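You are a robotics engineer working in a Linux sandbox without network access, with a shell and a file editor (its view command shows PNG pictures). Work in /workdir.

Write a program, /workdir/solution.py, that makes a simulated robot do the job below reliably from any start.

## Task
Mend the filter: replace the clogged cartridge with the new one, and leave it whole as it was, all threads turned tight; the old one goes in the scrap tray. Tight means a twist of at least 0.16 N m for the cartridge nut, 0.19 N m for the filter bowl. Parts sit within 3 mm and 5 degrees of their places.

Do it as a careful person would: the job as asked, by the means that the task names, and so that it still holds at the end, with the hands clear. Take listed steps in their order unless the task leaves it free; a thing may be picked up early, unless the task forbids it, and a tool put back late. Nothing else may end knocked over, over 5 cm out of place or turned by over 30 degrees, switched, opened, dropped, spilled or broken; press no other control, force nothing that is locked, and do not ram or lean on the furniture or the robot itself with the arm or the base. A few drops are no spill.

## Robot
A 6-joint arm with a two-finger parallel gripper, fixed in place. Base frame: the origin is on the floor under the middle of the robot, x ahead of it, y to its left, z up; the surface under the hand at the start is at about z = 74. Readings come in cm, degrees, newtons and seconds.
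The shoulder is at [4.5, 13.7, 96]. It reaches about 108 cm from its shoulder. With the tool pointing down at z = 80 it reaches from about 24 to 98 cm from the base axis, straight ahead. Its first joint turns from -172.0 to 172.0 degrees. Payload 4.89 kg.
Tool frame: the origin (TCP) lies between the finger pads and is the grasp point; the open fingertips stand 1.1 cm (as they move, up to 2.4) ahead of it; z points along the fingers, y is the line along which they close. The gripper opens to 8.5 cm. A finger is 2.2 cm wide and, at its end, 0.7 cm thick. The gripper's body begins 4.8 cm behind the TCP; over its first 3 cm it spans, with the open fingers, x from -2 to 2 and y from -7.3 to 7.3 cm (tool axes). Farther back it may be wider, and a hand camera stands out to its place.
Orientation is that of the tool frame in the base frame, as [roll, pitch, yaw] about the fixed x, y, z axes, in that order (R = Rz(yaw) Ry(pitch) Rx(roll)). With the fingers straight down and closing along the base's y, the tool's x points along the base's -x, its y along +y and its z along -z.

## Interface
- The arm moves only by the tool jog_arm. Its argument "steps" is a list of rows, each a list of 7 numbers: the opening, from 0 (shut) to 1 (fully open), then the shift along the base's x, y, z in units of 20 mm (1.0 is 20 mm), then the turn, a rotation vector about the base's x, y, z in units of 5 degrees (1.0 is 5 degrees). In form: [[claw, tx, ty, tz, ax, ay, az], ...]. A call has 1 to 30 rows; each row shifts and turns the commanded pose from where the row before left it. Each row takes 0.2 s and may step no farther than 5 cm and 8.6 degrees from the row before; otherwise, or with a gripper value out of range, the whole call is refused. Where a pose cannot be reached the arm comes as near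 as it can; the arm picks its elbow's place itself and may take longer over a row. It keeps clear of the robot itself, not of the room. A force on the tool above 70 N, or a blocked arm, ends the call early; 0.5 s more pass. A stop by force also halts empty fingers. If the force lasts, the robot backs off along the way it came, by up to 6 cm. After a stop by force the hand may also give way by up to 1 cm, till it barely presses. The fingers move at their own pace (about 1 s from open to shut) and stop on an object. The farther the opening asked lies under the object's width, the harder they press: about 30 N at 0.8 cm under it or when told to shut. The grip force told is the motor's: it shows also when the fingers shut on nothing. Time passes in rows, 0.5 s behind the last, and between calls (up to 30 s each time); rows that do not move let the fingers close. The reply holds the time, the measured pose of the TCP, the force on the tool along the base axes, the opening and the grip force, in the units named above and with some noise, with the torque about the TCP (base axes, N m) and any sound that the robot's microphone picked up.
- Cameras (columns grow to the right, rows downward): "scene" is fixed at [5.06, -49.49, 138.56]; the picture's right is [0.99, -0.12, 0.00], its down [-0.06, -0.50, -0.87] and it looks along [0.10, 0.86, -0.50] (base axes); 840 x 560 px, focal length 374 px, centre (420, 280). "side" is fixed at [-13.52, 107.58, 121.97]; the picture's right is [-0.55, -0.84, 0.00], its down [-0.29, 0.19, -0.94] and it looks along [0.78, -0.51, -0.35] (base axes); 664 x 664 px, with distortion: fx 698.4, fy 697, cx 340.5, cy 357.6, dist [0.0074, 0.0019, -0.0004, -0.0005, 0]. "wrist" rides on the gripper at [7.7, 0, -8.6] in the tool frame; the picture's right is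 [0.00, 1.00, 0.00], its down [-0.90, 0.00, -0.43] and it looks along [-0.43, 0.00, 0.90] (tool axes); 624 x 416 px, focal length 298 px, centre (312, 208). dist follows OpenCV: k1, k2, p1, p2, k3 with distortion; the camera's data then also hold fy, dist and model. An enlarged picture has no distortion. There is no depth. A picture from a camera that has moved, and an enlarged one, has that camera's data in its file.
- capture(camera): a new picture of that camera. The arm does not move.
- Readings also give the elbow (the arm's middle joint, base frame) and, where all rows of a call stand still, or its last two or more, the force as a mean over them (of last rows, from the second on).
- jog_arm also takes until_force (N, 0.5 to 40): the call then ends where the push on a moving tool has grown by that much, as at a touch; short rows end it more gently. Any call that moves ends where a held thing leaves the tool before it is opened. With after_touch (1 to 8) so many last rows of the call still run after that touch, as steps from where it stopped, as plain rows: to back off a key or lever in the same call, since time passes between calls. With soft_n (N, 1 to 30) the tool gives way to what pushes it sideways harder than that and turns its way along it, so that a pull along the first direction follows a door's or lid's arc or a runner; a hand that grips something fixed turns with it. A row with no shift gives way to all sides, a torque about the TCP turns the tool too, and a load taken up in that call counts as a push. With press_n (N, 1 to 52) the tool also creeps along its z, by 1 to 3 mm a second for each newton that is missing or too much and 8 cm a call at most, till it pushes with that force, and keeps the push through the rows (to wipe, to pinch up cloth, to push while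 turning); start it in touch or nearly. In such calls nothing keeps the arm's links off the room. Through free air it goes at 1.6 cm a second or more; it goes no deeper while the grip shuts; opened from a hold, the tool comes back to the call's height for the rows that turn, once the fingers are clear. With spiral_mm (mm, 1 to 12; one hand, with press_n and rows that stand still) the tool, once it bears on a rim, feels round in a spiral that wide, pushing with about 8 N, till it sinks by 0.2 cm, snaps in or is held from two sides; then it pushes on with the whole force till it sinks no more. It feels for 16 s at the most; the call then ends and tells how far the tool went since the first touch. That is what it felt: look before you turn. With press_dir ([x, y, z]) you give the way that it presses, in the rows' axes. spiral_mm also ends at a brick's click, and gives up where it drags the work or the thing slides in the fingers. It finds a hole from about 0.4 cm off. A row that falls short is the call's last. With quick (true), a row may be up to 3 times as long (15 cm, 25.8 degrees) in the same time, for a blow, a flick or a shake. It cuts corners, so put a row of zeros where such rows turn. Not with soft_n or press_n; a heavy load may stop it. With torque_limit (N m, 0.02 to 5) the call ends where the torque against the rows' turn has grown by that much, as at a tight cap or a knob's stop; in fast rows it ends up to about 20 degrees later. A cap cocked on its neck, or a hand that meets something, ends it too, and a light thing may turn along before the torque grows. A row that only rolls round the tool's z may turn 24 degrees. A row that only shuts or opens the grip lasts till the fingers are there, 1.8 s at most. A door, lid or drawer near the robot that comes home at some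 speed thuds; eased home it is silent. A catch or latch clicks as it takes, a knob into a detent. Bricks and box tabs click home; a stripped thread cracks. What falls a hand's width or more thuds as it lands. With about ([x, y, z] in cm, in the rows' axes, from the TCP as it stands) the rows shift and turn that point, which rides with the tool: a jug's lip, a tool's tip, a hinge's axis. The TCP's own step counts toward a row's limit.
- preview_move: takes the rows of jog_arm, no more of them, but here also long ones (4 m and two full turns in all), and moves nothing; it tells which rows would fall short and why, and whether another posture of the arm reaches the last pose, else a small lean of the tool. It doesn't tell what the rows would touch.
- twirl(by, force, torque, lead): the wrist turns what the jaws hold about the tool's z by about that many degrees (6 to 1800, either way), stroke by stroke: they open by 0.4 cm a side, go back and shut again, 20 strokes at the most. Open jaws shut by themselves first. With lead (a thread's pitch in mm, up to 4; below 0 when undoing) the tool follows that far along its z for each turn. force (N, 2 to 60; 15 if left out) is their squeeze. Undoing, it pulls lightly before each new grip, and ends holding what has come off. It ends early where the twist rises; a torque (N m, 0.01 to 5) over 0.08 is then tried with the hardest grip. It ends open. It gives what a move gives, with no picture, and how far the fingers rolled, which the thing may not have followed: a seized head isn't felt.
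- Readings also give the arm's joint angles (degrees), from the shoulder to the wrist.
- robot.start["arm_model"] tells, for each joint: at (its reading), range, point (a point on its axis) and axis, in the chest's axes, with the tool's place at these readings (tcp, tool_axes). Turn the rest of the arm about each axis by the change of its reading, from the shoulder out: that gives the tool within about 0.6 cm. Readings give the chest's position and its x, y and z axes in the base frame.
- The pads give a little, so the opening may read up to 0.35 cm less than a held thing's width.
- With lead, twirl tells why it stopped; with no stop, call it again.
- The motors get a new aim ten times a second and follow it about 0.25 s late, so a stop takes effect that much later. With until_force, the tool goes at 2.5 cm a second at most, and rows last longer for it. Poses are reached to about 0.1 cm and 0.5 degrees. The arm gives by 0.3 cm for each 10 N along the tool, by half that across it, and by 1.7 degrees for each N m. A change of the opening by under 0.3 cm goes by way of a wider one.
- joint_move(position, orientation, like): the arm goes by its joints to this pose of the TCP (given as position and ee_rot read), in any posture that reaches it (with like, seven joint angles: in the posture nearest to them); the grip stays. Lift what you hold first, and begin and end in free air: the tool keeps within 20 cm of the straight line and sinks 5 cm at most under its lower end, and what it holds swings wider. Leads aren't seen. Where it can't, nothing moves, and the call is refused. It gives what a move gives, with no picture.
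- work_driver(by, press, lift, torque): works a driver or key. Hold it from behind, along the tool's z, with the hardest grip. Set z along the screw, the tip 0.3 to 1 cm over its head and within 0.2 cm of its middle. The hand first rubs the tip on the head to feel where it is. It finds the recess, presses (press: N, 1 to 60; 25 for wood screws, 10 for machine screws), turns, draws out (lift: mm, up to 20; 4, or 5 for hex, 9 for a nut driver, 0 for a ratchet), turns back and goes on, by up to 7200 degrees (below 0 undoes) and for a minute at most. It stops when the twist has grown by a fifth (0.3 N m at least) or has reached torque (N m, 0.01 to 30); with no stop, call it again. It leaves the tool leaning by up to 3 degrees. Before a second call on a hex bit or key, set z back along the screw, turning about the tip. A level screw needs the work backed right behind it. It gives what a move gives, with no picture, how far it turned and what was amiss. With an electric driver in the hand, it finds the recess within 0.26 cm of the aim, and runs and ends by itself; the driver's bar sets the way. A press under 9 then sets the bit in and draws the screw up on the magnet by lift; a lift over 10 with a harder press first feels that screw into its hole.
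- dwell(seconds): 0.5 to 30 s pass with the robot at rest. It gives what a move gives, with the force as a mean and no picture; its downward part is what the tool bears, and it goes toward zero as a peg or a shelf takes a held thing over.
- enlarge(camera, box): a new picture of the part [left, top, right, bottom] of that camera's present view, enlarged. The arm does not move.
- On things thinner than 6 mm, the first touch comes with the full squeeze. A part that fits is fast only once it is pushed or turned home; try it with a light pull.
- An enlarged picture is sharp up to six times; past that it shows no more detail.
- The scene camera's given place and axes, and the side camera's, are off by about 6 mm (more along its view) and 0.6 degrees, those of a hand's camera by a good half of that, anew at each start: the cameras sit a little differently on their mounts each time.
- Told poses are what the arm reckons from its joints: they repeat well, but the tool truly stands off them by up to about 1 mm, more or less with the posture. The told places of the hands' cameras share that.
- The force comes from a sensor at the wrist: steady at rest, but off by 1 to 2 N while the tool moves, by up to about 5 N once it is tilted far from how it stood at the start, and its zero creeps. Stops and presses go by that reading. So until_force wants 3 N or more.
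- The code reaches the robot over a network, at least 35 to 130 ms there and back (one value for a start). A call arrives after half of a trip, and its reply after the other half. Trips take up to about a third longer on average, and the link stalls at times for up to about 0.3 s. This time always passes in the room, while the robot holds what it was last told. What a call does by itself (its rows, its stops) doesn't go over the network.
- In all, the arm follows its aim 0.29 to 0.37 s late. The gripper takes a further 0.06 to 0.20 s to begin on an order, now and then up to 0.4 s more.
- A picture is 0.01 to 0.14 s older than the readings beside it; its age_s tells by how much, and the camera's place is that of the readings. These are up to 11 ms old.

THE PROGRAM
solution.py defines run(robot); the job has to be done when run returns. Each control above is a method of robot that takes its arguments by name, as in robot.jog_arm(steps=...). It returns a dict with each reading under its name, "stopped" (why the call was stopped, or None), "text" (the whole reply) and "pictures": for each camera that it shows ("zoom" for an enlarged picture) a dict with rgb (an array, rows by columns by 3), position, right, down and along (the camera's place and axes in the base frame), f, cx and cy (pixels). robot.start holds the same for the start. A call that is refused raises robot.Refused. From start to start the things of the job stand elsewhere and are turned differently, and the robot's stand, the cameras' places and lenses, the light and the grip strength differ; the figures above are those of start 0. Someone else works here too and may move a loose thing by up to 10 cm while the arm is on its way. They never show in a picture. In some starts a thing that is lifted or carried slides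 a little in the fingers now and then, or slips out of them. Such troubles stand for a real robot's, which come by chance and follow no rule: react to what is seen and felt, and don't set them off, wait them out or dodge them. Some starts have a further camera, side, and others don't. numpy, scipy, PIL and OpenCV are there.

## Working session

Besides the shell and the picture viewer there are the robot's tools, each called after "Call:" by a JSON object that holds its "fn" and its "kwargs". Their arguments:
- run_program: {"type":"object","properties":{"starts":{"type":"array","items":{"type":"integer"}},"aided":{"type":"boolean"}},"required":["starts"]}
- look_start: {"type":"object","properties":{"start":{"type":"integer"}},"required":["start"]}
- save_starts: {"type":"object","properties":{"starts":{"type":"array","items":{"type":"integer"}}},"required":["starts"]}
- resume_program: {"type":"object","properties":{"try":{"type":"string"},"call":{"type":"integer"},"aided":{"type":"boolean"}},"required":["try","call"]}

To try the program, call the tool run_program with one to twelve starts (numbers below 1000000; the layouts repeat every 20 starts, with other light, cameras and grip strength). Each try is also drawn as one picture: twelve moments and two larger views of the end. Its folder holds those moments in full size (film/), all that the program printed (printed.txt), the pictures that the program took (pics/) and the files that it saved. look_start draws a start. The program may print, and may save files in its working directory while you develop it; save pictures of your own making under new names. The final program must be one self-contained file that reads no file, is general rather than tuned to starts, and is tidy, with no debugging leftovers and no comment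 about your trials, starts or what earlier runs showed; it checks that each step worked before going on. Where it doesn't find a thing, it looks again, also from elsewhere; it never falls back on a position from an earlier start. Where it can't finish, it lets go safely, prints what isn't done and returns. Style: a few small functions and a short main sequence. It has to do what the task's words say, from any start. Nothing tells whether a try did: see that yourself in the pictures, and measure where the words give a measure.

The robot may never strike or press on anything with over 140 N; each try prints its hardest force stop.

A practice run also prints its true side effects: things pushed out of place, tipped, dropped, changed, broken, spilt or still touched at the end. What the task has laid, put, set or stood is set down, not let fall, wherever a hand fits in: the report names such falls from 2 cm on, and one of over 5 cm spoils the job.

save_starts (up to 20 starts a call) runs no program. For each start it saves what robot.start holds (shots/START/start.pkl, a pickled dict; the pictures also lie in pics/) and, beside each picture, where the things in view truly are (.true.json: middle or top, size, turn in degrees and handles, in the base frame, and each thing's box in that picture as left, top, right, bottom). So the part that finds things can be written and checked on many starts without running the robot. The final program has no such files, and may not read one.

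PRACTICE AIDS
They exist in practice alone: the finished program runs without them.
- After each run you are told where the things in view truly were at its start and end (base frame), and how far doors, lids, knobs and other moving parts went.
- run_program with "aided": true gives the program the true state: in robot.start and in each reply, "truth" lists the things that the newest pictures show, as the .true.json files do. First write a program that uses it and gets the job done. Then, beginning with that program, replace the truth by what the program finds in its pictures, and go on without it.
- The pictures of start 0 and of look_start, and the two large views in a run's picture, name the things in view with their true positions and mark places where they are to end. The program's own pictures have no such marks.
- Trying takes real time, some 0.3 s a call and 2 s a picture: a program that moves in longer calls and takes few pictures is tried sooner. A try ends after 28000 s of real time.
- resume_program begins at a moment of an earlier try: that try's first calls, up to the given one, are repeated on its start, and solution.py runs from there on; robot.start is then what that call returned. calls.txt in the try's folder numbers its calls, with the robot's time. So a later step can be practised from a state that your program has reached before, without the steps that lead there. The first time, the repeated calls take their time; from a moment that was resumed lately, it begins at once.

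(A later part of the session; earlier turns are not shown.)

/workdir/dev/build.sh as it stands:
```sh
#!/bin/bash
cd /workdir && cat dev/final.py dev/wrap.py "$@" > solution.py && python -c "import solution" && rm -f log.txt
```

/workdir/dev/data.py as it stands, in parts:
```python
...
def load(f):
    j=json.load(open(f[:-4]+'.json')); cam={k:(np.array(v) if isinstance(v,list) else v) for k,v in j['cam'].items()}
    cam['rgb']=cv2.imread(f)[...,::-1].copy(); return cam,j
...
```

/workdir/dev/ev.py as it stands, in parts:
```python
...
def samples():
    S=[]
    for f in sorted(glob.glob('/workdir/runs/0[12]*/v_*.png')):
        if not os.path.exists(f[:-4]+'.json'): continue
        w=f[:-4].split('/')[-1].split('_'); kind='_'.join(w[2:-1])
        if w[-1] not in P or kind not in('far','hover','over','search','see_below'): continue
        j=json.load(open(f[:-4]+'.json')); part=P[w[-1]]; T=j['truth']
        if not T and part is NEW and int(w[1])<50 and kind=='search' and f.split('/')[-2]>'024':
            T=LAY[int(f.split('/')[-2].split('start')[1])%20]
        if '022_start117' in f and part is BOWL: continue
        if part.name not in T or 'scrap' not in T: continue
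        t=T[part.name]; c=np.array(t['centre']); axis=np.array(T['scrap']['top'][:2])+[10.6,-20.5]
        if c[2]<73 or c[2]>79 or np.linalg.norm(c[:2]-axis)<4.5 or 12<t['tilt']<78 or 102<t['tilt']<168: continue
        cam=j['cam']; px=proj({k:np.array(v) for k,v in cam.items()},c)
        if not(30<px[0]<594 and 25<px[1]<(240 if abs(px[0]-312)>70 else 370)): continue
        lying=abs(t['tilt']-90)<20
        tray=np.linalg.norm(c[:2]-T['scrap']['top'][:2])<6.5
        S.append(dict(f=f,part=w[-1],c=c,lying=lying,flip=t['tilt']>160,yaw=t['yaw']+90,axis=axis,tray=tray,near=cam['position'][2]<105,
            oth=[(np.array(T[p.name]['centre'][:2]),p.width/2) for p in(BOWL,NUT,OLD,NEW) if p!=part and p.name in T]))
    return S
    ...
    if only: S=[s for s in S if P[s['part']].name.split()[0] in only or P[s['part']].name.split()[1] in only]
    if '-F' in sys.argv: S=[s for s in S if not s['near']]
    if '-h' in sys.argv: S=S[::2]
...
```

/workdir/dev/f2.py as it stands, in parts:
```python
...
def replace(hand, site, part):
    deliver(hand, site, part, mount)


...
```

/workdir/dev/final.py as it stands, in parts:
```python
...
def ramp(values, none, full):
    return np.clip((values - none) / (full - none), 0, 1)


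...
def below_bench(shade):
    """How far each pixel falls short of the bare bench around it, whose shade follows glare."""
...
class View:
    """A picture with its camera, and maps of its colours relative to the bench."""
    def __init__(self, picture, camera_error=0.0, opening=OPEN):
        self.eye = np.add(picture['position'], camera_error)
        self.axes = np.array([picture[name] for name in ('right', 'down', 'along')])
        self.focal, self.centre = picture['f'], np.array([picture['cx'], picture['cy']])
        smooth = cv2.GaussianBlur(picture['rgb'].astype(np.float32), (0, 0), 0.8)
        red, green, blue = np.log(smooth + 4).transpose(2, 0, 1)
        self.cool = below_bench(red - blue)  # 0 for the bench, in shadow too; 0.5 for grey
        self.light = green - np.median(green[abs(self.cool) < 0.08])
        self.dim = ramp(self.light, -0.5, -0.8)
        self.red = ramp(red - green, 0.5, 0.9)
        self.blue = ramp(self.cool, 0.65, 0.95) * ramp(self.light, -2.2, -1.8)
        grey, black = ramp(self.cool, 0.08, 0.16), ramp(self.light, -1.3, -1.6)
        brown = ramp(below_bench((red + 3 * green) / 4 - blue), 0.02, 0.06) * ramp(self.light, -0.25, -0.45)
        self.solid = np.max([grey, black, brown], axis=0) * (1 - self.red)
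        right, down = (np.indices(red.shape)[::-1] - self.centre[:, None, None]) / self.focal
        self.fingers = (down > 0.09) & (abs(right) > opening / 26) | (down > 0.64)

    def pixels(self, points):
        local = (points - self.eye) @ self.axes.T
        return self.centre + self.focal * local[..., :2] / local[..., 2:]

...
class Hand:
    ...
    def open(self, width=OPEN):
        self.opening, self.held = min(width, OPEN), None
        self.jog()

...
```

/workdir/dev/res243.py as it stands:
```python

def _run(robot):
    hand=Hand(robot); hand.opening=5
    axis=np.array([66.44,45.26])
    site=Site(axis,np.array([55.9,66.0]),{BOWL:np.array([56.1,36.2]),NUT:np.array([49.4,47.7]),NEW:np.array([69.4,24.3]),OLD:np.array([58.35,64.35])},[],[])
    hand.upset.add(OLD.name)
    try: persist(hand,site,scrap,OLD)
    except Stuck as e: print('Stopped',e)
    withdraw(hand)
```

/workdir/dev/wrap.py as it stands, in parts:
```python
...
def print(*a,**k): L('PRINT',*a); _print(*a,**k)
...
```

```bash
cd /workdir/dev && cat data.py; cat > px3.py <<'EOF'
# hue statistics: old cartridge vs bench vs shadow
from data import *
import final as F, ev_common
EOF
rm px3.py; python - <<'EOF'
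import sys; sys.path.insert(0,'/workdir/dev')
import cv2,numpy as np,glob,json,final as F
rows=[]
for n in ('100','102','110','126'):
    f=glob.glob(f'/workdir/runs/045_start243/v_{n}_*.png')[0]; j=json.load(open(f[:-3]+'json'))
    rgb=cv2.imread(f)[...,::-1]
    v=F.View({**j['cam'],'rgb':rgb})
    sm=cv2.GaussianBlur(rgb.astype(np.float32),(0,0),0.8); r,g,b=np.log(sm+4).transpose(2,0,1)
    p=v.pixels(np.array([72.8,5.5,75.7])).round().astype(int); sl=np.s_[p[1]-6:p[1]+6,p[0]-6:p[0]+6]; s2=np.s_[p[1]-60:p[1]-50,p[0]-6:p[0]+6]
    print(n,'part',rgb[sl].mean((0,1)).round(),'r-g %.2f g-b %.2f light %.2f'%((r-g)[sl].mean(),(g-b)[sl].mean(),v.light[sl].mean()),'| bench',rgb[s2].mean((0,1)).round(),'r-g %.2f g-b %.2f'%((r-g)[s2].mean(),(g-b)[s2].mean()))
    ruddy=(r-g)-0.3*(g-b); ruddy-=np.median(ruddy[abs(v.cool)<0.08])
    rows.append(np.hstack([rgb[...,::-1],np.dstack([np.uint8(v.solid*255)]*3),np.dstack([np.uint8(np.clip(ruddy/0.2,0,1)*255)]*3)]))
cv2.imwrite('/workdir/m.png',cv2.resize(np.vstack(rows),None,fx=0.7,fy=0.7,interpolation=cv2.INTER_AREA))
EOF
```

```text
import os, glob, json, cv2, numpy as np
def load(f):
    j=json.load(open(f[:-4]+'.json')); cam={k:(np.array(v) if isinstance(v,list) else v) for k,v in j['cam'].items()}
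    cam['rgb']=cv2.imread(f)[...,::-1].copy(); return cam,j
def files(*pats): return sorted(f for p in pats for f in glob.glob(f'/workdir/runs/0[1-9]*/v_*{p}.png') if os.path.exists(f[:-4]+'.json'))
def proj(cam,P):
    d=np.asarray(P)-cam['position']; z=d@cam['along']
    return np.stack([cam['cx']+cam['f']*(d@cam['right'])/z,cam['cy']+cam['f']*(d@cam['down'])/z],-1)
100 part [34. 32. 24.] r-g 0.06 g-b 0.25 light -1.36 | bench [151. 134.  90.] r-g 0.12 g-b 0.38
102 part [74. 64. 48.] r-g 0.13 g-b 0.27 light -1.22 | bench [227. 221. 172.] r-g 0.03 g-b 0.25
110 part [82. 70. 51.] r-g 0.15 g-b 0.29 light -1.13 | bench [227. 231. 210.] r-g -0.02 g-b 0.09
126 part [69. 59. 43.] r-g 0.15 g-b 0.28 light -1.19 | bench [202. 197. 153.] r-g 0.03 g-b 0.25
```

View /workdir/m.png

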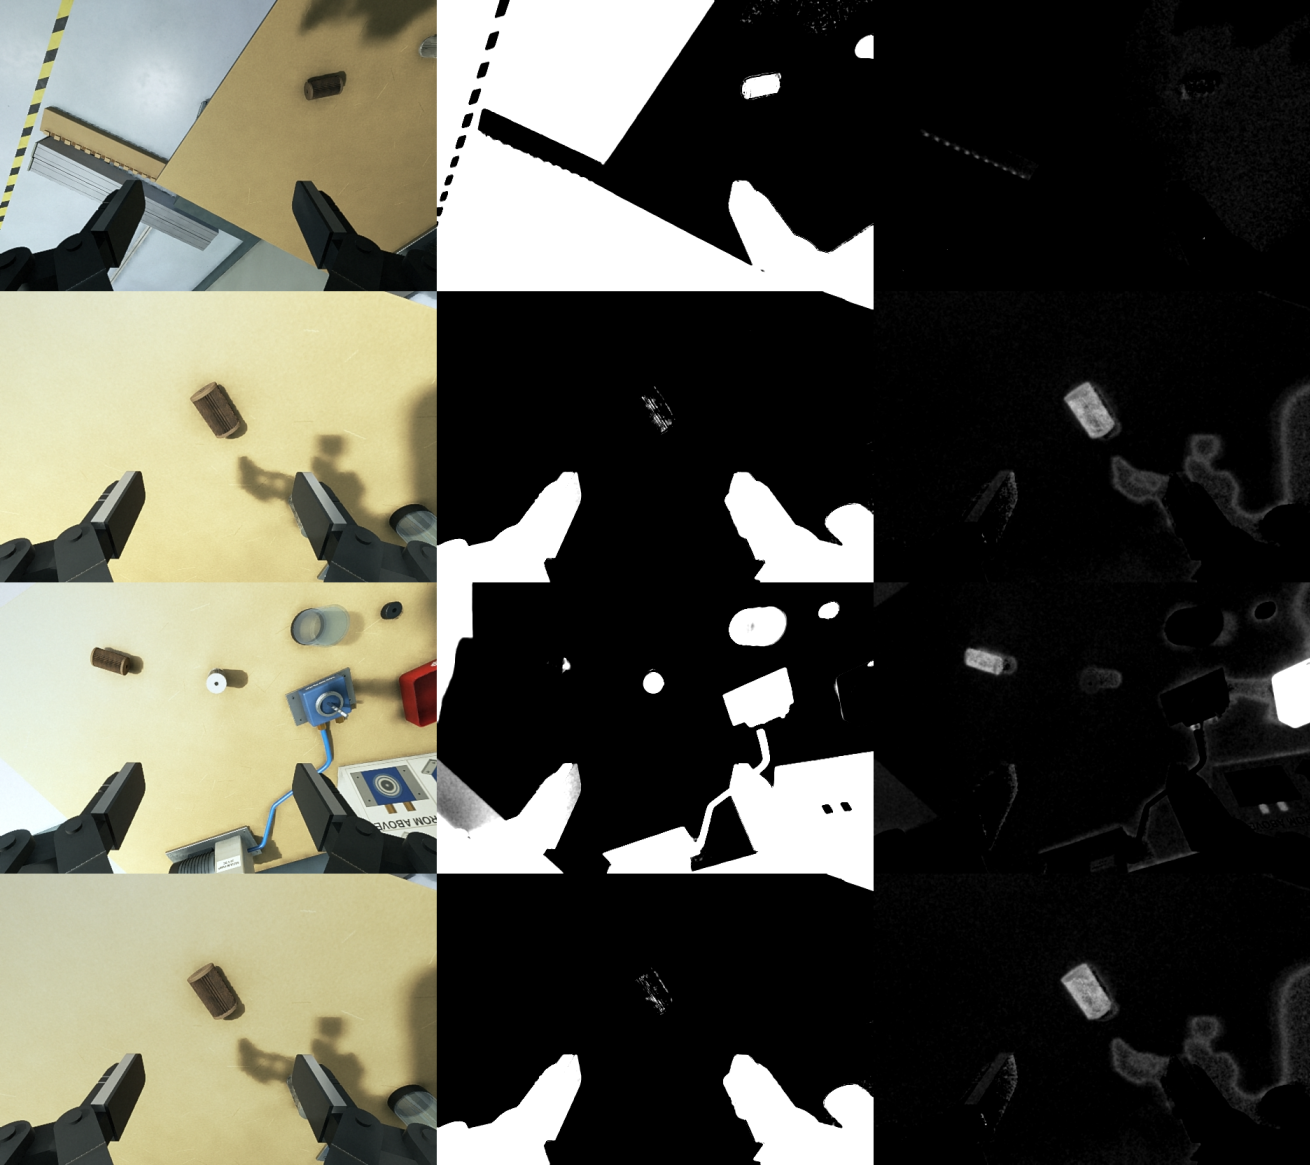

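```bash
cd /workdir/dev && sed -i "s#for f in sorted(glob.glob('/workdir/runs/0\[12\]\*/v_\*.png')):#for f in sorted(glob.glob('/workdir/runs/0[1-4]*/v_*.png')):#" ev.py && grep -n "v_\*.png" ev.py && python - <<'EOF'
s=open('final.py').read()
old='''        brown = ramp(below_bench((red + 3 * green) / 4 - blue), 0.02, 0.06) * ramp(self.light, -0.25, -0.45)
'''
new='''        hue = red - green - 0.3 * (green - blue)  # alike for the bench in glare and out of it
        ruddy = ramp(hue - np.median(hue[bare]), 0.06, 0.1)
        drab = ramp(below_bench((red + 3 * green) / 4 - blue), 0.02, 0.06)
        brown = np.maximum(ruddy, drab) * ramp(self.light, -0.25, -0.45)
'''
assert old in s
s=s.replace(old,new)
old='''        self.light = green - np.median(green[abs(self.cool) < 0.08])
'''
new='''        bare = abs(self.cool) < 0.08
        self.light = green - np.median(green[bare])
'''
assert old in s
s=s.replace(old,new)
open('cand.py','w').write(s)
EOF
time python -W ignore ev.py final clogged -f && cp ev.pkl ev_a.pkl
```

```text
13:    for f in sorted(glob.glob('/workdir/runs/0[1-4]*/v_*.png')):
Still running in the background as job /tmp/bash_jobs.1000/5ec2476ae933 (pid 12264).
```

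```bash
cd /workdir/dev; top -bn1 | head -12; python -W ignore - <<'EOF'
import sys; sys.argv=['ev.py','final']
import ev,collections
S=ev.samples(); print(collections.Counter((s['part'],s['near']) for s in S))
EOF
```

```text
top - 02:54:43 up 10:09,  0 users,  load average: 2.10, 2.06, 1.67
Tasks: 84 total, 3 running, 81 sleep, 0 d-sleep, 0 stopped, 0 zombie
%Cpu(s): 95.2 us,  2.4 sy,  0.0 ni,  0.0 id,  0.0 wa,  0.0 hi,  0.0 si,  2.4 st 
MiB Mem :   3984.7 total,   3185.6 free,    654.9 used,    414.9 buff/cache     
MiB Swap:      0.0 total,      0.0 free,      0.0 used.   3329.8 avail Mem 

  PID USER      PR  NI    VIRT    RES    SHR S  %CPU  %MEM     TIME+ COMMAND
12273 agent     20   0  570448 189688  20132 R  96.8   4.6  17:31.52 python3.13
12272 agent     20   0  570448 189700  20132 R  87.1   4.6  17:32.79 python3.13
    1 root      10 -10   65952  13636   9976 S   4.8   0.3   3:18.12 process_a+
    2 root      20   0       0      0      0 S   0.0   0.0   0:00.00 kthreadd
    3 root      20   0       0      0      0 S   0.0   0.0   0:00.00 pool_work+
Counter({('cloggedc', False): 1431, ('newc', False): 529, ('newc', True): 346, ('cnut', False): 303, ('filterbowl', True): 296, ('cnut', True): 286, ('filterbowl', False): 247, ('cloggedc', True): 185, ('cartridge', True): 44, ('nut', True): 34, ('bowl', True): 34})
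```

```bash
kill -- -$(cat /tmp/bash_jobs.1000/5ec2476ae933/pid); cd /workdir/dev && python - <<'EOF'
s=open('ev.py').read()
s=s.replace("    if '-F' in sys.argv:","""    import collections
    G=collections.defaultdict(list)
    for s in S: G[(s['f'].split('/')[-2],s['part'],s['near'],tuple(np.round(s['c']/3)))].append(s)
    S=[s for g in G.values() for s in g[:2]]
    if '-F' in sys.argv:""")
open('ev.py','w').write(s)
EOF
(time python -W ignore ev.py final clogged -f && cp ev.pkl ev_a.pkl && python -W ignore ev.py cand clogged -f && cp ev.pkl ev_b.pkl) 2>&1
```

```text
Still running in the background as job /tmp/bash_jobs.1000/2a79b1205739 (pid 12514).
```

```bash
cat /tmp/bash_jobs.1000/2a79b1205739/stdout
```

```text
372 cpu 1.90
clogged cartridge up         far   n  30 lost  1 pose  2 fit [0.12 0.18 0.31] err [0.4  0.81] false [0.13 0.22 0.28]
clogged cartridge up         near  n  21 lost  0 pose  0 fit [0.16 0.37 0.71] err [0.35 0.48]
clogged cartridge up    tray far   n  87 lost  3 pose  1 fit [0.24 0.44 0.73] err [0.36 0.76] false [0.17 0.24 0.31]
clogged cartridge up    tray near  n  24 lost  2 pose  3 fit [0.04 0.09 0.38] err [0.51 0.86]
clogged cartridge lying      far   n  96 lost  2 pose  5 fit [0.22 0.32 0.45] err [0.54 1.01] false [0.18 0.27 0.34]
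clogged cartridge lying      near  n  65 lost  1 pose  3 fit [0.   0.4  0.61] err [0.38 0.82]
clogged cartridge lying tray far   n  44 lost  0 pose  1 fit [0.38 0.5  0.65] err [0.41 0.81] false [0.17 0.23 0.28]
clogged cartridge lying tray near  n   5 lost  0 pose  1 fit [0.29 0.42 0.61] err [0.3  0.69]

real	10m34.378s
user	19m42.886s
sys	0m23.377s
372 cpu 1.71
clogged cartridge up         far   n  30 lost  1 pose  1 fit [0.12 0.17 0.31] err [0.4  0.74] false [0.13 0.21 0.28]
clogged cartridge up         near  n  21 lost  0 pose  0 fit [0.16 0.39 0.71] err [0.35 0.48]
clogged cartridge up    tray far   n  87 lost  3 pose  1 fit [0.25 0.43 0.73] err [0.36 0.76] false [0.17 0.24 0.31]
clogged cartridge up    tray near  n  24 lost  2 pose  2 fit [0.06 0.09 0.38] err [0.45 0.83]
clogged cartridge lying      far   n  96 lost  2 pose  5 fit [0.27 0.32 0.44] err [0.49 1.12] false [0.18 0.27 0.34]
clogged cartridge lying      near  n  65 lost  0 pose  3 fit [0.25 0.43 0.6 ] err [0.36 0.74]
clogged cartridge lying tray far   n  44 lost  0 pose  1 fit [0.44 0.5  0.65] err [0.39 0.82] false [0.16 0.22 0.27]
clogged cartridge lying tray near  n   5 lost  0 pose  0 fit [0.26 0.39 0.62] err [0.41 0.69]
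```

```bash
cd /workdir/dev && (python -W ignore ev.py final new nut bowl -h && cp ev.pkl ev_a.pkl && python -W ignore ev.py cand new nut bowl -h && cp ev.pkl ev_b.pkl) 2>&1
```

```text
Still running in the background as job /tmp/bash_jobs.1000/998e6153f014 (pid 12871).
```

```bash
cat /tmp/bash_jobs.1000/998e6153f014/stdout
```

```text
819 cpu 1.42
cartridge nut     up         far   n  76 lost  0 pose  3 fit [0.34 0.66 0.8 ] err [0.39 0.69]
cartridge nut     up         near  n 118 lost  0 pose  0 fit [0.36 0.74 0.9 ] err [0.28 0.56]
cartridge nut     lying      far   n  21 lost  0 pose  9 fit [0.45 0.47 0.63] err [0.42 0.89]
cartridge nut     lying      near  n  15 lost  0 pose  7 fit [0.48 0.56 0.7 ] err [0.3  0.46]
filter bowl       up         far   n  67 lost  0 pose  0 fit [0.62 0.68 0.82] err [0.36 0.76]
filter bowl       up         near  n 115 lost  0 pose  0 fit [0.22 0.76 0.89] err [0.32 0.57]
filter bowl       lying      far   n  29 lost  0 pose  0 fit [0.27 0.49 0.63] err [0.41 0.65]
filter bowl       lying      near  n  21 lost  0 pose  0 fit [0.34 0.58 0.7 ] err [0.27 0.63]
new cartridge     up         far   n 174 lost  0 pose  0 fit [0.39 0.66 0.8 ] err [0.4  0.75]
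new cartridge     up         near  n 145 lost  0 pose  0 fit [0.44 0.84 0.96] err [0.27 0.56]
new cartridge     lying      far   n  24 lost  0 pose  1 fit [0.45 0.54 0.67] err [0.3  0.58]
new cartridge     lying      near  n  14 lost  0 pose  0 fit [0.52 0.61 0.79] err [0.2  0.51]
819 cpu 1.18
cartridge nut     up         far   n  76 lost  0 pose  3 fit [0.34 0.66 0.8 ] err [0.39 0.69]
cartridge nut     up         near  n 118 lost  0 pose  0 fit [0.36 0.74 0.9 ] err [0.28 0.56]
cartridge nut     lying      far   n  21 lost  0 pose  9 fit [0.45 0.47 0.63] err [0.42 0.89]
cartridge nut     lying      near  n  15 lost  0 pose  7 fit [0.48 0.56 0.7 ] err [0.3  0.46]
filter bowl       up         far   n  67 lost  0 pose  0 fit [0.62 0.68 0.82] err [0.36 0.76]
filter bowl       up         near  n 115 lost  0 pose  0 fit [0.22 0.76 0.89] err [0.32 0.57]
filter bowl       lying      far   n  29 lost  0 pose  0 fit [0.27 0.49 0.63] err [0.41 0.67]
filter bowl       lying      near  n  21 lost  0 pose  0 fit [0.34 0.58 0.7 ] err [0.27 0.63]
new cartridge     up         far   n 174 lost  0 pose  0 fit [0.39 0.66 0.8 ] err [0.4  0.75]
new cartridge     up         near  n 145 lost  0 pose  0 fit [0.44 0.83 0.96] err [0.27 0.56]
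new cartridge     lying      far   n  24 lost  0 pose  1 fit [0.45 0.54 0.67] err [0.3  0.58]
new cartridge     lying      near  n  14 lost  0 pose  0 fit [0.52 0.61 0.79] err [0.2  0.51]
```

```bash
cd /workdir && cp dev/cand.py dev/final.py && cp dev/final.py dev/final_v8.py && dev/build.sh dev/res243.py && awk 'length>110' dev/final.py
```

```text
(no output)
```

Call:
{"fn": "resume_program", "kwargs": {"try": "040_start243", "call": 171, "aided": true}}

```text
start 243: the program ran to its end; ended at 612 s after 121 calls; force stops 0; side effects: none; picture: runs/046_start243/film.png
truly, at the start (base frame, cm): new cartridge middle [69.4, 24.3, 76.7], turned -125.0 degrees; cartridge nut middle [66.5, 45.3, 83.8], turned -45.0 degrees; filter bowl middle [66.5, 45.3, 81.8], turned -45.0 degrees; clogged cartridge middle [66.5, 45.3, 80.1], turned -45.0 degrees; scrap top [55.9, 65.8, 74.4], turned -42.0 degrees
truly, at the end (base frame, cm): new cartridge middle [69.4, 24.3, 76.7], turned -125.0 degrees; cartridge nut middle [49.4, 47.7, 74.9], turned -87.0 degrees; filter bowl middle [56.1, 36.2, 78.4], turned 5.0 degrees; clogged cartridge middle [55.4, 65.2, 76.1], turned 53.0 degrees; scrap top [55.9, 65.8, 74.4], turned -42.0 degrees; scrap tray middle [55.9, 65.8, 75.7], turned -42.0 degrees
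clogged cartridge: it is not where it was seen
clogged cartridge: the fingers did not close on it
clogged cartridge: it slipped out of the fingers
```

```bash
cd /workdir && python - <<'EOF'
import ast,re,collections
src=open('dev/final.py').read(); tree=ast.parse(src)
defs=[n.name for n in ast.walk(tree) if isinstance(n,(ast.FunctionDef,ast.ClassDef))]+[t.id for n in tree.body if isinstance(n,ast.Assign) for t in n.targets]
print('unused:',[d for d in defs if len(re.findall(rf'\b{d}\b',src))<2 and not d.startswith('__')])
print('longest:',sorted(((n.end_lineno-n.lineno+1,n.name) for n in ast.walk(tree) if isinstance(n,ast.FunctionDef)),reverse=True)[:6])
print('lines',src.count('\n'), 'file io:',re.findall(r'(?<![.\w])open\(|truth|imread|pickle|json',src))
EOF
grep -n "open(" dev/final.py | grep -v "hand.open\|self.open"; cp dev/final.py solution.py && md5sum solution.py && diff dev/final_v6.py solution.py
```

```text
unused: ['run']
longest: [(21, 'pick_up'), (21, 'move'), (20, '__init__'), (19, 'tip'), (17, 'bring_near'), (16, 'match')]
lines 760 file io: ['open(']
328:    def open(self, width=OPEN):
a899f253d5022861d22bf78ac71f7963  solution.py
111c111,112
<         self.light = green - np.median(green[abs(self.cool) < 0.08])
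---
>         bare = abs(self.cool) < 0.08
>         self.light = green - np.median(green[bare])
116c117,120
<         brown = ramp(below_bench((red + 3 * green) / 4 - blue), 0.02, 0.06) * ramp(self.light, -0.25, -0.45)
---
>         hue = red - green - 0.3 * (green - blue)  # alike for the bench in glare and out of it
>         ruddy = ramp(hue - np.median(hue[bare]), 0.06, 0.1)
>         drab = ramp(below_bench((red + 3 * green) / 4 - blue), 0.02, 0.06)
>         brown = np.maximum(ruddy, drab) * ramp(self.light, -0.25, -0.45)
235c239
<         self.upset = set()  # parts that may no longer be upright
---
>         self.upset = set()  # names of the parts that may no longer be upright
269c273
<             self.upset.add(self.held)
---
>             self.upset.add(self.held.name)
409a414,419
> def tray_filling(hand, tray):
>     """The area that the tray's contents hide, seen from above it."""
>     hand.overlook(tray)
>     return hand.look().hidden_in_tray(tray)
> 
> 
431c441
< def see_below(hand, site, part, xy):
---
> def see_below(hand, site, part, xy, least_fit=FAINT):
434c444
<     if seen.fit < FAINT or distance(seen.xy, hand.aim[:2]) > 2.5:
---
>     if seen.fit < least_fit or distance(seen.xy, hand.aim[:2]) > 2.5:
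560,563c570,573
< def draw_near(hand, part, seen):
<     """Reach for a far part with the fingers swung outward, and draw it within reach."""
<     near = (REACH - 5) * heading(bearing(seen.xy))
<     hand.travel(near, bearing(near))
---
> def bring_near(hand, site, part, seen):
>     """Reach for a far part with the fingers swung outward, and bring it to a free spot."""
>     spot = free_spot(hand, site, wanted=14)
>     hand.travel((REACH - 5) * heading(bearing(seen.xy)), bearing(seen.xy))
565,568c575,584
<     hand.lower(part.grip if seen.axis[2] else FINGERTIP, tilt=35)
<     hand.take(part)
<     hand.move([*near, hand.aim[2] + 0.5], tilt=35, until_force=8)
<     hand.lower(FINGERTIP, pace=0.12, tilt=35)
---
>     seen = see_below(hand, site, part, seen.xy, least_fit=FAINT / 2)
>     height = part.grip if seen.axis[2] else FINGERTIP
>     hand.move([*seen.xy, hand.aim[2]], tilt=35, until_force=8)
>     hand.lower(height, tilt=35)
>     hand.take(part._replace(width=min(part.width, part.height)), excess=3)  # across or end to end
>     hand.rise(CLEAR, pace=1.5, tilt=35)
>     hand.move([*spot, hand.aim[2]], bearing(spot), tilt=35)
>     site.places[part] = spot
>     if hand.lower(height + 1, tilt=35):
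>         hand.lower(FINGERTIP, pace=0.12, tilt=35)
573c589
< def grip_crosswise(hand, part):
---
> def grip_crosswise(hand, site, part):
580c596,600
<     if not hand.move(yaw=hand.yaw - 90, turn=5, torque_limit=0.3):
---
>     place, yaw = hand.aim, hand.yaw
>     if not hand.move(yaw=yaw - 90, turn=5, torque_limit=0.3):
>         hand.move(place, yaw, turn=5)
>         hand.take(part)
>         set_down(hand, site, part, free_spot(hand, site, wanted=10))
591c611
<     hand.upset.remove(part)
---
>     hand.upset.remove(part.name)
593c613
<     grip_crosswise(hand, part)
---
>     grip_crosswise(hand, site, part)
599,600c619,620
<     if seen.fit > 0.5 and np.linalg.norm(seen.xy) > REACH:
<         draw_near(hand, part, seen)
---
>     if seen.fit > 0.5 - 0.03 * hand.attempt and np.linalg.norm(seen.xy) > REACH:
>         bring_near(hand, site, part, seen)
609c629
<         hand.upset.add(part)
---
>         hand.upset.add(part.name)
614,615c634,635
<     grip_crosswise(hand, part)
<     if part in hand.upset:
---
>     grip_crosswise(hand, site, part)
>     if part.name in hand.upset:
672c692,693
<     """Stand the part in the tray, unless it has slipped into it, and check that the tray is still there."""
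---
>     """Stand the part in the tray, unless it has slipped into it, and see that it is there."""
>     end_face = np.pi * part.width ** 2 / 4
674c695
<     if part in hand.upset and not hand.held and distance(locate(hand, site, part).xy, tray) < 6.9:
---
>     if part.name in hand.upset and not hand.held and tray_filling(hand, tray) > 0.7 * end_face:
682c703
<     if distance(find_tray(hand, tray), tray) > 3:
---
>     if distance(find_tray(hand, tray), tray) > 3 or tray_filling(hand, tray) < 0.3 * end_face:
690c711
<         hand.upset.add(part)
---
>         hand.upset.add(part.name)
```

Call:
{"fn": "run_program", "kwargs": {"starts": [352,353,354,355,356,357,358,359,360,361,362,363]}}

```text
start 352: the program ran to its end; ended at 719 s after 340 calls; force stops 0; side effects: none; picture: runs/047_start352/film.png
truly, at the start (base frame, cm): new cartridge middle [55.5, 34.4, 76.7], turned -179.0 degrees; cartridge nut middle [70.0, 34.6, 83.8], turned -45.0 degrees; filter bowl middle [70.0, 34.6, 81.8], turned -45.0 degrees; clogged cartridge middle [70.0, 34.6, 80.1], turned -45.0 degrees; scrap top [59.4, 55.2, 74.4], turned -42.0 degrees
truly, at the end (base frame, cm): new cartridge middle [70.0, 34.7, 80.1], turned -9.0 degrees; cartridge nut middle [70.0, 34.6, 83.8], turned 36.0 degrees; filter bowl middle [70.0, 34.6, 81.8], turned 177.0 degrees; clogged cartridge middle [59.6, 55.4, 77.1], turned -20.0 degrees; scrap top [59.4, 55.2, 74.4], turned -42.0 degrees; scrap tray middle [59.4, 55.2, 75.7], turned -42.0 degrees

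start 353: the program ran to its end; ended at 707 s after 341 calls; force stops 0; side effects: none; picture: runs/047_start353/film.png
truly, at the start (base frame, cm): new cartridge middle [62.2, 56.2, 76.7], turned -36.0 degrees; cartridge nut middle [55.9, 48.8, 83.8], turned -45.0 degrees; filter bowl middle [55.9, 48.8, 81.8], turned -45.0 degrees; clogged cartridge middle [55.9, 48.8, 80.1], turned -45.0 degrees; scrap top [45.3, 69.3, 74.4], turned -42.0 degrees
truly, at the end (base frame, cm): new cartridge middle [55.9, 48.8, 80.1], turned -122.0 degrees; cartridge nut middle [55.9, 48.8, 83.8], turned 59.0 degrees; filter bowl middle [55.9, 48.8, 81.8], turned 179.0 degrees; clogged cartridge middle [45.5, 69.5, 77.1], turned -21.0 degrees; scrap top [45.3, 69.3, 74.4], turned -42.0 degrees; scrap tray middle [45.3, 69.3, 75.7], turned -42.0 degrees

start 354: the program ran to its end; ended at 712 s after 334 calls; force stops 0; side effects: none; picture: runs/047_start354/film.png
truly, at the start (base frame, cm): new cartridge middle [82.9, 26.2, 76.7], turned -5.0 degrees; cartridge nut middle [70.0, 41.7, 83.8], turned -45.0 degrees; filter bowl middle [70.0, 41.7, 81.8], turned -45.0 degrees; clogged cartridge middle [70.0, 41.7, 80.1], turned -45.0 degrees; scrap top [59.4, 62.2, 74.4], turned -42.0 degrees; scrap tray middle [59.4, 62.2, 75.7], turned -42.0 degrees
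truly, at the end (base frame, cm): new cartridge middle [70.1, 41.7, 80.1], turned -176.0 degrees; cartridge nut middle [70.0, 41.7, 83.8], turned 58.0 degrees; filter bowl middle [70.0, 41.7, 81.8], turned 178.0 degrees; clogged cartridge middle [59.6, 62.4, 77.1], turned -22.0 degrees; scrap top [59.4, 62.2, 74.4], turned -42.0 degrees; scrap tray middle [59.4, 62.2, 75.7], turned -42.0 degrees

start 355: the program ran to its end; ended at 724 s after 339 calls; force stops 0; side effects: none; picture: runs/047_start355/film.png
truly, at the start (base frame, cm): new cartridge middle [66.0, 26.4, 76.7], turned 81.0 degrees; cartridge nut middle [55.9, 48.8, 83.8], turned -45.0 degrees; filter bowl middle [55.9, 48.8, 81.8], turned -45.0 degrees; clogged cartridge middle [55.9, 48.8, 80.1], turned -45.0 degrees; scrap top [45.3, 69.3, 74.4], turned -42.0 degrees
truly, at the end (base frame, cm): new cartridge middle [55.8, 48.8, 80.1], turned -84.0 degrees; cartridge nut middle [55.9, 48.8, 83.8], turned 60.0 degrees; filter bowl middle [55.9, 48.8, 81.8], turned 172.0 degrees; clogged cartridge middle [45.3, 69.5, 77.1], turned -21.0 degrees; scrap top [45.3, 69.3, 74.4], turned -42.0 degrees; scrap tray middle [45.3, 69.3, 75.7], turned -42.0 degrees

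start 356: the program ran to its end; ended at 736 s after 345 calls; force stops 0; side effects: none; picture: runs/047_start356/film.png
truly, at the start (base frame, cm): new cartridge middle [55.9, 30.1, 76.7], turned -74.0 degrees; cartridge nut middle [55.9, 41.7, 83.8], turned -45.0 degrees; filter bowl middle [55.9, 41.7, 81.8], turned -45.0 degrees; clogged cartridge middle [55.9, 41.7, 80.1], turned -45.0 degrees; scrap top [45.3, 62.2, 74.4], turned -42.0 degrees
truly, at the end (base frame, cm): new cartridge middle [55.8, 41.6, 80.1], turned 32.0 degrees; cartridge nut middle [55.9, 41.7, 83.8], turned 50.0 degrees; filter bowl middle [55.9, 41.7, 81.8], turned 179.0 degrees; clogged cartridge middle [45.6, 62.6, 77.1], turned -20.0 degrees; scrap top [45.3, 62.2, 74.4], turned -42.0 degrees; scrap tray middle [45.3, 62.2, 75.7], turned -42.0 degrees
new cartridge: it is not where it was seen

start 357: the program ran to its end; ended at 759 s after 338 calls; force stops 0; side effects: none; picture: runs/047_start357/film.png
truly, at the start (base frame, cm): new cartridge middle [53.9, 35.6, 76.7], turned 38.0 degrees; cartridge nut middle [66.5, 45.3, 83.8], turned -45.0 degrees; filter bowl middle [66.5, 45.3, 81.8], turned -45.0 degrees; clogged cartridge middle [66.5, 45.3, 80.1], turned -45.0 degrees; scrap top [55.9, 65.8, 74.4], turned -42.0 degrees; scrap tray middle [55.9, 65.8, 75.7], turned -42.0 degrees
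truly, at the end (base frame, cm): new cartridge middle [66.5, 45.2, 80.1], turned -96.0 degrees; cartridge nut middle [66.5, 45.3, 83.8], turned 28.0 degrees; filter bowl middle [66.5, 45.3, 81.8], turned 179.0 degrees; clogged cartridge middle [56.1, 66.0, 77.1], turned -23.0 degrees; scrap top [55.9, 65.8, 74.4], turned -42.0 degrees; scrap tray middle [55.9, 65.8, 75.7], turned -42.0 degrees

start 358: the program ran to its end; ended at 707 s after 342 calls; force stops 0; side effects: none; picture: runs/047_start358/film.png
truly, at the start (base frame, cm): new cartridge middle [71.1, 23.9, 76.7], turned -98.0 degrees; cartridge nut middle [59.4, 45.3, 83.8], turned -45.0 degrees; filter bowl middle [59.4, 45.3, 81.8], turned -45.0 degrees; clogged cartridge middle [59.4, 45.3, 80.1], turned -45.0 degrees; scrap top [48.8, 65.8, 74.4], turned -42.0 degrees
truly, at the end (base frame, cm): new cartridge middle [59.4, 45.3, 80.1], turned 97.0 degrees; cartridge nut middle [59.4, 45.3, 83.8], turned 60.0 degrees; filter bowl middle [59.4, 45.3, 81.8], turned 179.0 degrees; clogged cartridge middle [49.0, 66.0, 77.1], turned -22.0 degrees; scrap top [48.8, 65.8, 74.4], turned -42.0 degrees; scrap tray middle [48.8, 65.8, 75.7], turned -42.0 degrees

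start 359: the program ran to its end; ended at 707 s after 334 calls; force stops 0; side effects: none; picture: runs/047_start359/film.png
truly, at the start (base frame, cm): new cartridge middle [73.1, 40.4, 76.7], turned 40.0 degrees; cartridge nut middle [66.5, 52.3, 83.8], turned -45.0 degrees; filter bowl middle [66.5, 52.3, 81.8], turned -45.0 degrees; clogged cartridge middle [66.5, 52.3, 80.1], turned -45.0 degrees; scrap top [55.9, 72.8, 74.4], turned -42.0 degrees; scrap tray middle [55.9, 72.8, 75.7], turned -42.0 degrees
truly, at the end (base frame, cm): new cartridge middle [66.5, 52.3, 80.1], turned -137.0 degrees; cartridge nut middle [66.5, 52.3, 83.8], turned 59.0 degrees; filter bowl middle [66.5, 52.3, 81.8], turned 178.0 degrees; clogged cartridge middle [56.1, 73.0, 77.1], turned -23.0 degrees; scrap top [55.9, 72.8, 74.4], turned -42.0 degrees; scrap tray middle [55.9, 72.8, 75.7], turned -42.0 degrees

start 360: the program ran to its end; ended at 734 s after 350 calls; force stops 0; side effects: none; picture: runs/047_start360/film.png
truly, at the start (base frame, cm): new cartridge middle [59.7, 44.4, 76.7], turned 164.0 degrees; cartridge nut middle [62.9, 55.9, 83.8], turned -45.0 degrees; filter bowl middle [62.9, 55.9, 81.8], turned -45.0 degrees; clogged cartridge middle [62.9, 55.9, 80.1], turned -45.0 degrees; scrap top [52.3, 76.4, 74.4], turned -42.0 degrees
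truly, at the end (base frame, cm): new cartridge middle [62.9, 55.9, 80.1], turned -67.0 degrees; cartridge nut middle [62.9, 55.9, 83.8], turned 33.0 degrees; filter bowl middle [62.9, 55.9, 81.8], turned 168.0 degrees; clogged cartridge middle [52.5, 76.6, 77.1], turned -24.0 degrees; scrap top [52.3, 76.4, 74.4], turned -42.0 degrees; scrap tray middle [52.3, 76.4, 75.7], turned -42.0 degrees
filter bowl: it is not where it was seen

start 361: the program ran to its end; ended at 718 s after 336 calls; force stops 0; side effects: none; picture: runs/047_start361/film.png
truly, at the start (base frame, cm): new cartridge middle [79.4, 37.8, 76.7], turned 1.0 degrees; cartridge nut middle [62.9, 41.7, 83.8], turned -45.0 degrees; filter bowl middle [62.9, 41.7, 81.8], turned -45.0 degrees; clogged cartridge middle [62.9, 41.7, 80.1], turned -45.0 degrees; scrap top [52.3, 62.2, 74.4], turned -42.0 degrees; scrap tray middle [52.3, 62.2, 75.7], turned -42.0 degrees
truly, at the end (base frame, cm): new cartridge middle [63.0, 41.8, 80.1], turned -175.0 degrees; cartridge nut middle [62.9, 41.7, 83.8], turned 45.0 degrees; filter bowl middle [62.9, 41.7, 81.8], turned 174.0 degrees; clogged cartridge middle [52.6, 62.6, 77.1], turned -21.0 degrees; scrap top [52.3, 62.2, 74.4], turned -42.0 degrees; scrap tray middle [52.3, 62.2, 75.7], turned -42.0 degrees

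start 362: the program ran to its end; ended at 727 s after 337 calls; force stops 0; side effects: none; picture: runs/047_start362/film.png
truly, at the start (base frame, cm): new cartridge middle [89.3, 33.8, 76.7], turned 28.0 degrees; cartridge nut middle [70.0, 41.7, 83.8], turned -45.0 degrees; filter bowl middle [70.0, 41.7, 81.8], turned -45.0 degrees; clogged cartridge middle [70.0, 41.7, 80.1], turned -45.0 degrees; scrap top [59.4, 62.2, 74.4], turned -42.0 degrees; scrap tray middle [59.4, 62.2, 75.7], turned -42.0 degrees
truly, at the end (base frame, cm): new cartridge middle [70.1, 41.8, 80.1], turned -146.0 degrees; cartridge nut middle [70.0, 41.7, 83.8], turned 40.0 degrees; filter bowl middle [70.0, 41.7, 81.8], turned 178.0 degrees; clogged cartridge middle [59.6, 62.5, 77.1], turned -22.0 degrees; scrap top [59.4, 62.2, 74.4], turned -42.0 degrees; scrap tray middle [59.4, 62.2, 75.7], turned -42.0 degrees

start 363: the program ran to its end; ended at 712 s after 341 calls; force stops 0; side effects: none; picture: runs/047_start363/film.png
truly, at the start (base frame, cm): new cartridge middle [69.4, 24.3, 76.7], turned -125.0 degrees; cartridge nut middle [66.5, 45.3, 83.8], turned -45.0 degrees; filter bowl middle [66.5, 45.3, 81.8], turned -45.0 degrees; clogged cartridge middle [66.5, 45.3, 80.1], turned -45.0 degrees; scrap top [55.9, 65.8, 74.4], turned -42.0 degrees; scrap tray middle [55.9, 65.8, 75.7], turned -42.0 degrees
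truly, at the end (base frame, cm): new cartridge middle [66.5, 45.2, 80.1], turned -42.0 degrees; cartridge nut middle [66.5, 45.3, 83.8], turned 59.0 degrees; filter bowl middle [66.5, 45.3, 81.8], turned 179.0 degrees; clogged cartridge middle [56.2, 66.0, 77.1], turned -22.0 degrees; scrap top [55.9, 65.8, 74.4], turned -42.0 degrees; scrap tray middle [55.9, 65.8, 75.7], turned -42.0 degrees
new cartridge: it is not where it was seen
```

```bash
cd /workdir && for d in runs/039_start3{40,47,50,51}; do echo $d; grep -h " tighten<" $d/log.txt | grep -v "grip_mounted\|open<" | cut -c1-420; done; ls runs/047_start360; grep -c twirl runs/047_*/calls.txt
```

```text
runs/039_start340
276 cnut tighten<mount t578.6 p[62.97, 55.83, 85.38] r[-180.0, -0.1, -71.2] F[-0.17, 0.05, 0.16] Tz-0.02 w3.67 g0 fingers rolled: 8.0 strokes: 2 stopped: the twist at the wrist rose to the torque asked for
334 filterbowl tighten<mount t724.6 p[62.96, 55.86, 83.69] r[179.9, 0.1, -63.5] F[0.34, 0.09, 0.06] Tz-0.01 w6.85 g0 fingers rolled: 8.0 strokes: 2 stopped: the twist at the wrist rose to the torque asked for
runs/039_start347
305 cnut tighten<mount t654.8 p[62.92, 41.74, 85.37] r[-179.8, -0.1, -74.5] F[0.06, 0.06, -0.25] Tz-0.01 w3.67 g0 fingers rolled: 7.0 strokes: 2 stopped: the twist at the wrist rose to the torque asked for
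363 filterbowl tighten<mount t801.0 p[62.95, 41.79, 83.82] r[180.0, 0.1, -73.7] F[0.04, 0.49, -0.28] Tz-0.01 w6.91 g0 fingers rolled: 7.0 strokes: 2 stopped: the twist at the wrist rose to the torque asked for
runs/039_start350
276 cnut tighten<mount t586.0 p[55.86, 41.73, 85.44] r[180.0, 0.1, -67.3] F[-0.08, 0.24, -0.29] Tz-0.03 w3.77 g0 fingers rolled: 8.0 strokes: 2 stopped: the twist at the wrist rose to the torque asked for
334 filterbowl tighten<mount t737.1 p[55.92, 41.7, 83.82] r[179.8, 0.1, -66.2] F[-0.09, -0.21, -0.2] Tz-0.04 w6.92 g0 fingers rolled: 0.0 strokes: 2 stopped: the twist at the wrist rose to the torque asked for
runs/039_start351
282 cnut tighten<mount t569.1 p[66.38, 52.39, 85.52] r[-180.0, 0.1, -57.5] F[0.43, 0.16, -0.45] Tz0.01 w3.74 g0 fingers rolled: 26.0 strokes: 2 stopped: the twist at the wrist rose to the torque asked for
338 filterbowl tighten<mount t712.8 p[66.46, 52.31, 83.8] r[-180.0, 0.0, -68.9] F[0.72, 0.49, -0.44] Tz0.0 w6.95 g0 fingers rolled: 8.0 strokes: 2 stopped: the twist at the wrist rose to the torque asked for
calls.txt
film
film.png
pics
printed.txt
solution.py
runs/047_start352/calls.txt:2
runs/047_start353/calls.txt:2
runs/047_start354/calls.txt:2
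runs/047_start355/calls.txt:2
runs/047_start356/calls.txt:2
runs/047_start357/calls.txt:2
runs/047_start358/calls.txt:2
runs/047_start359/calls.txt:2
runs/047_start360/calls.txt:2
runs/047_start361/calls.txt:2
runs/047_start362/calls.txt:2
runs/047_start363/calls.txt:2
```

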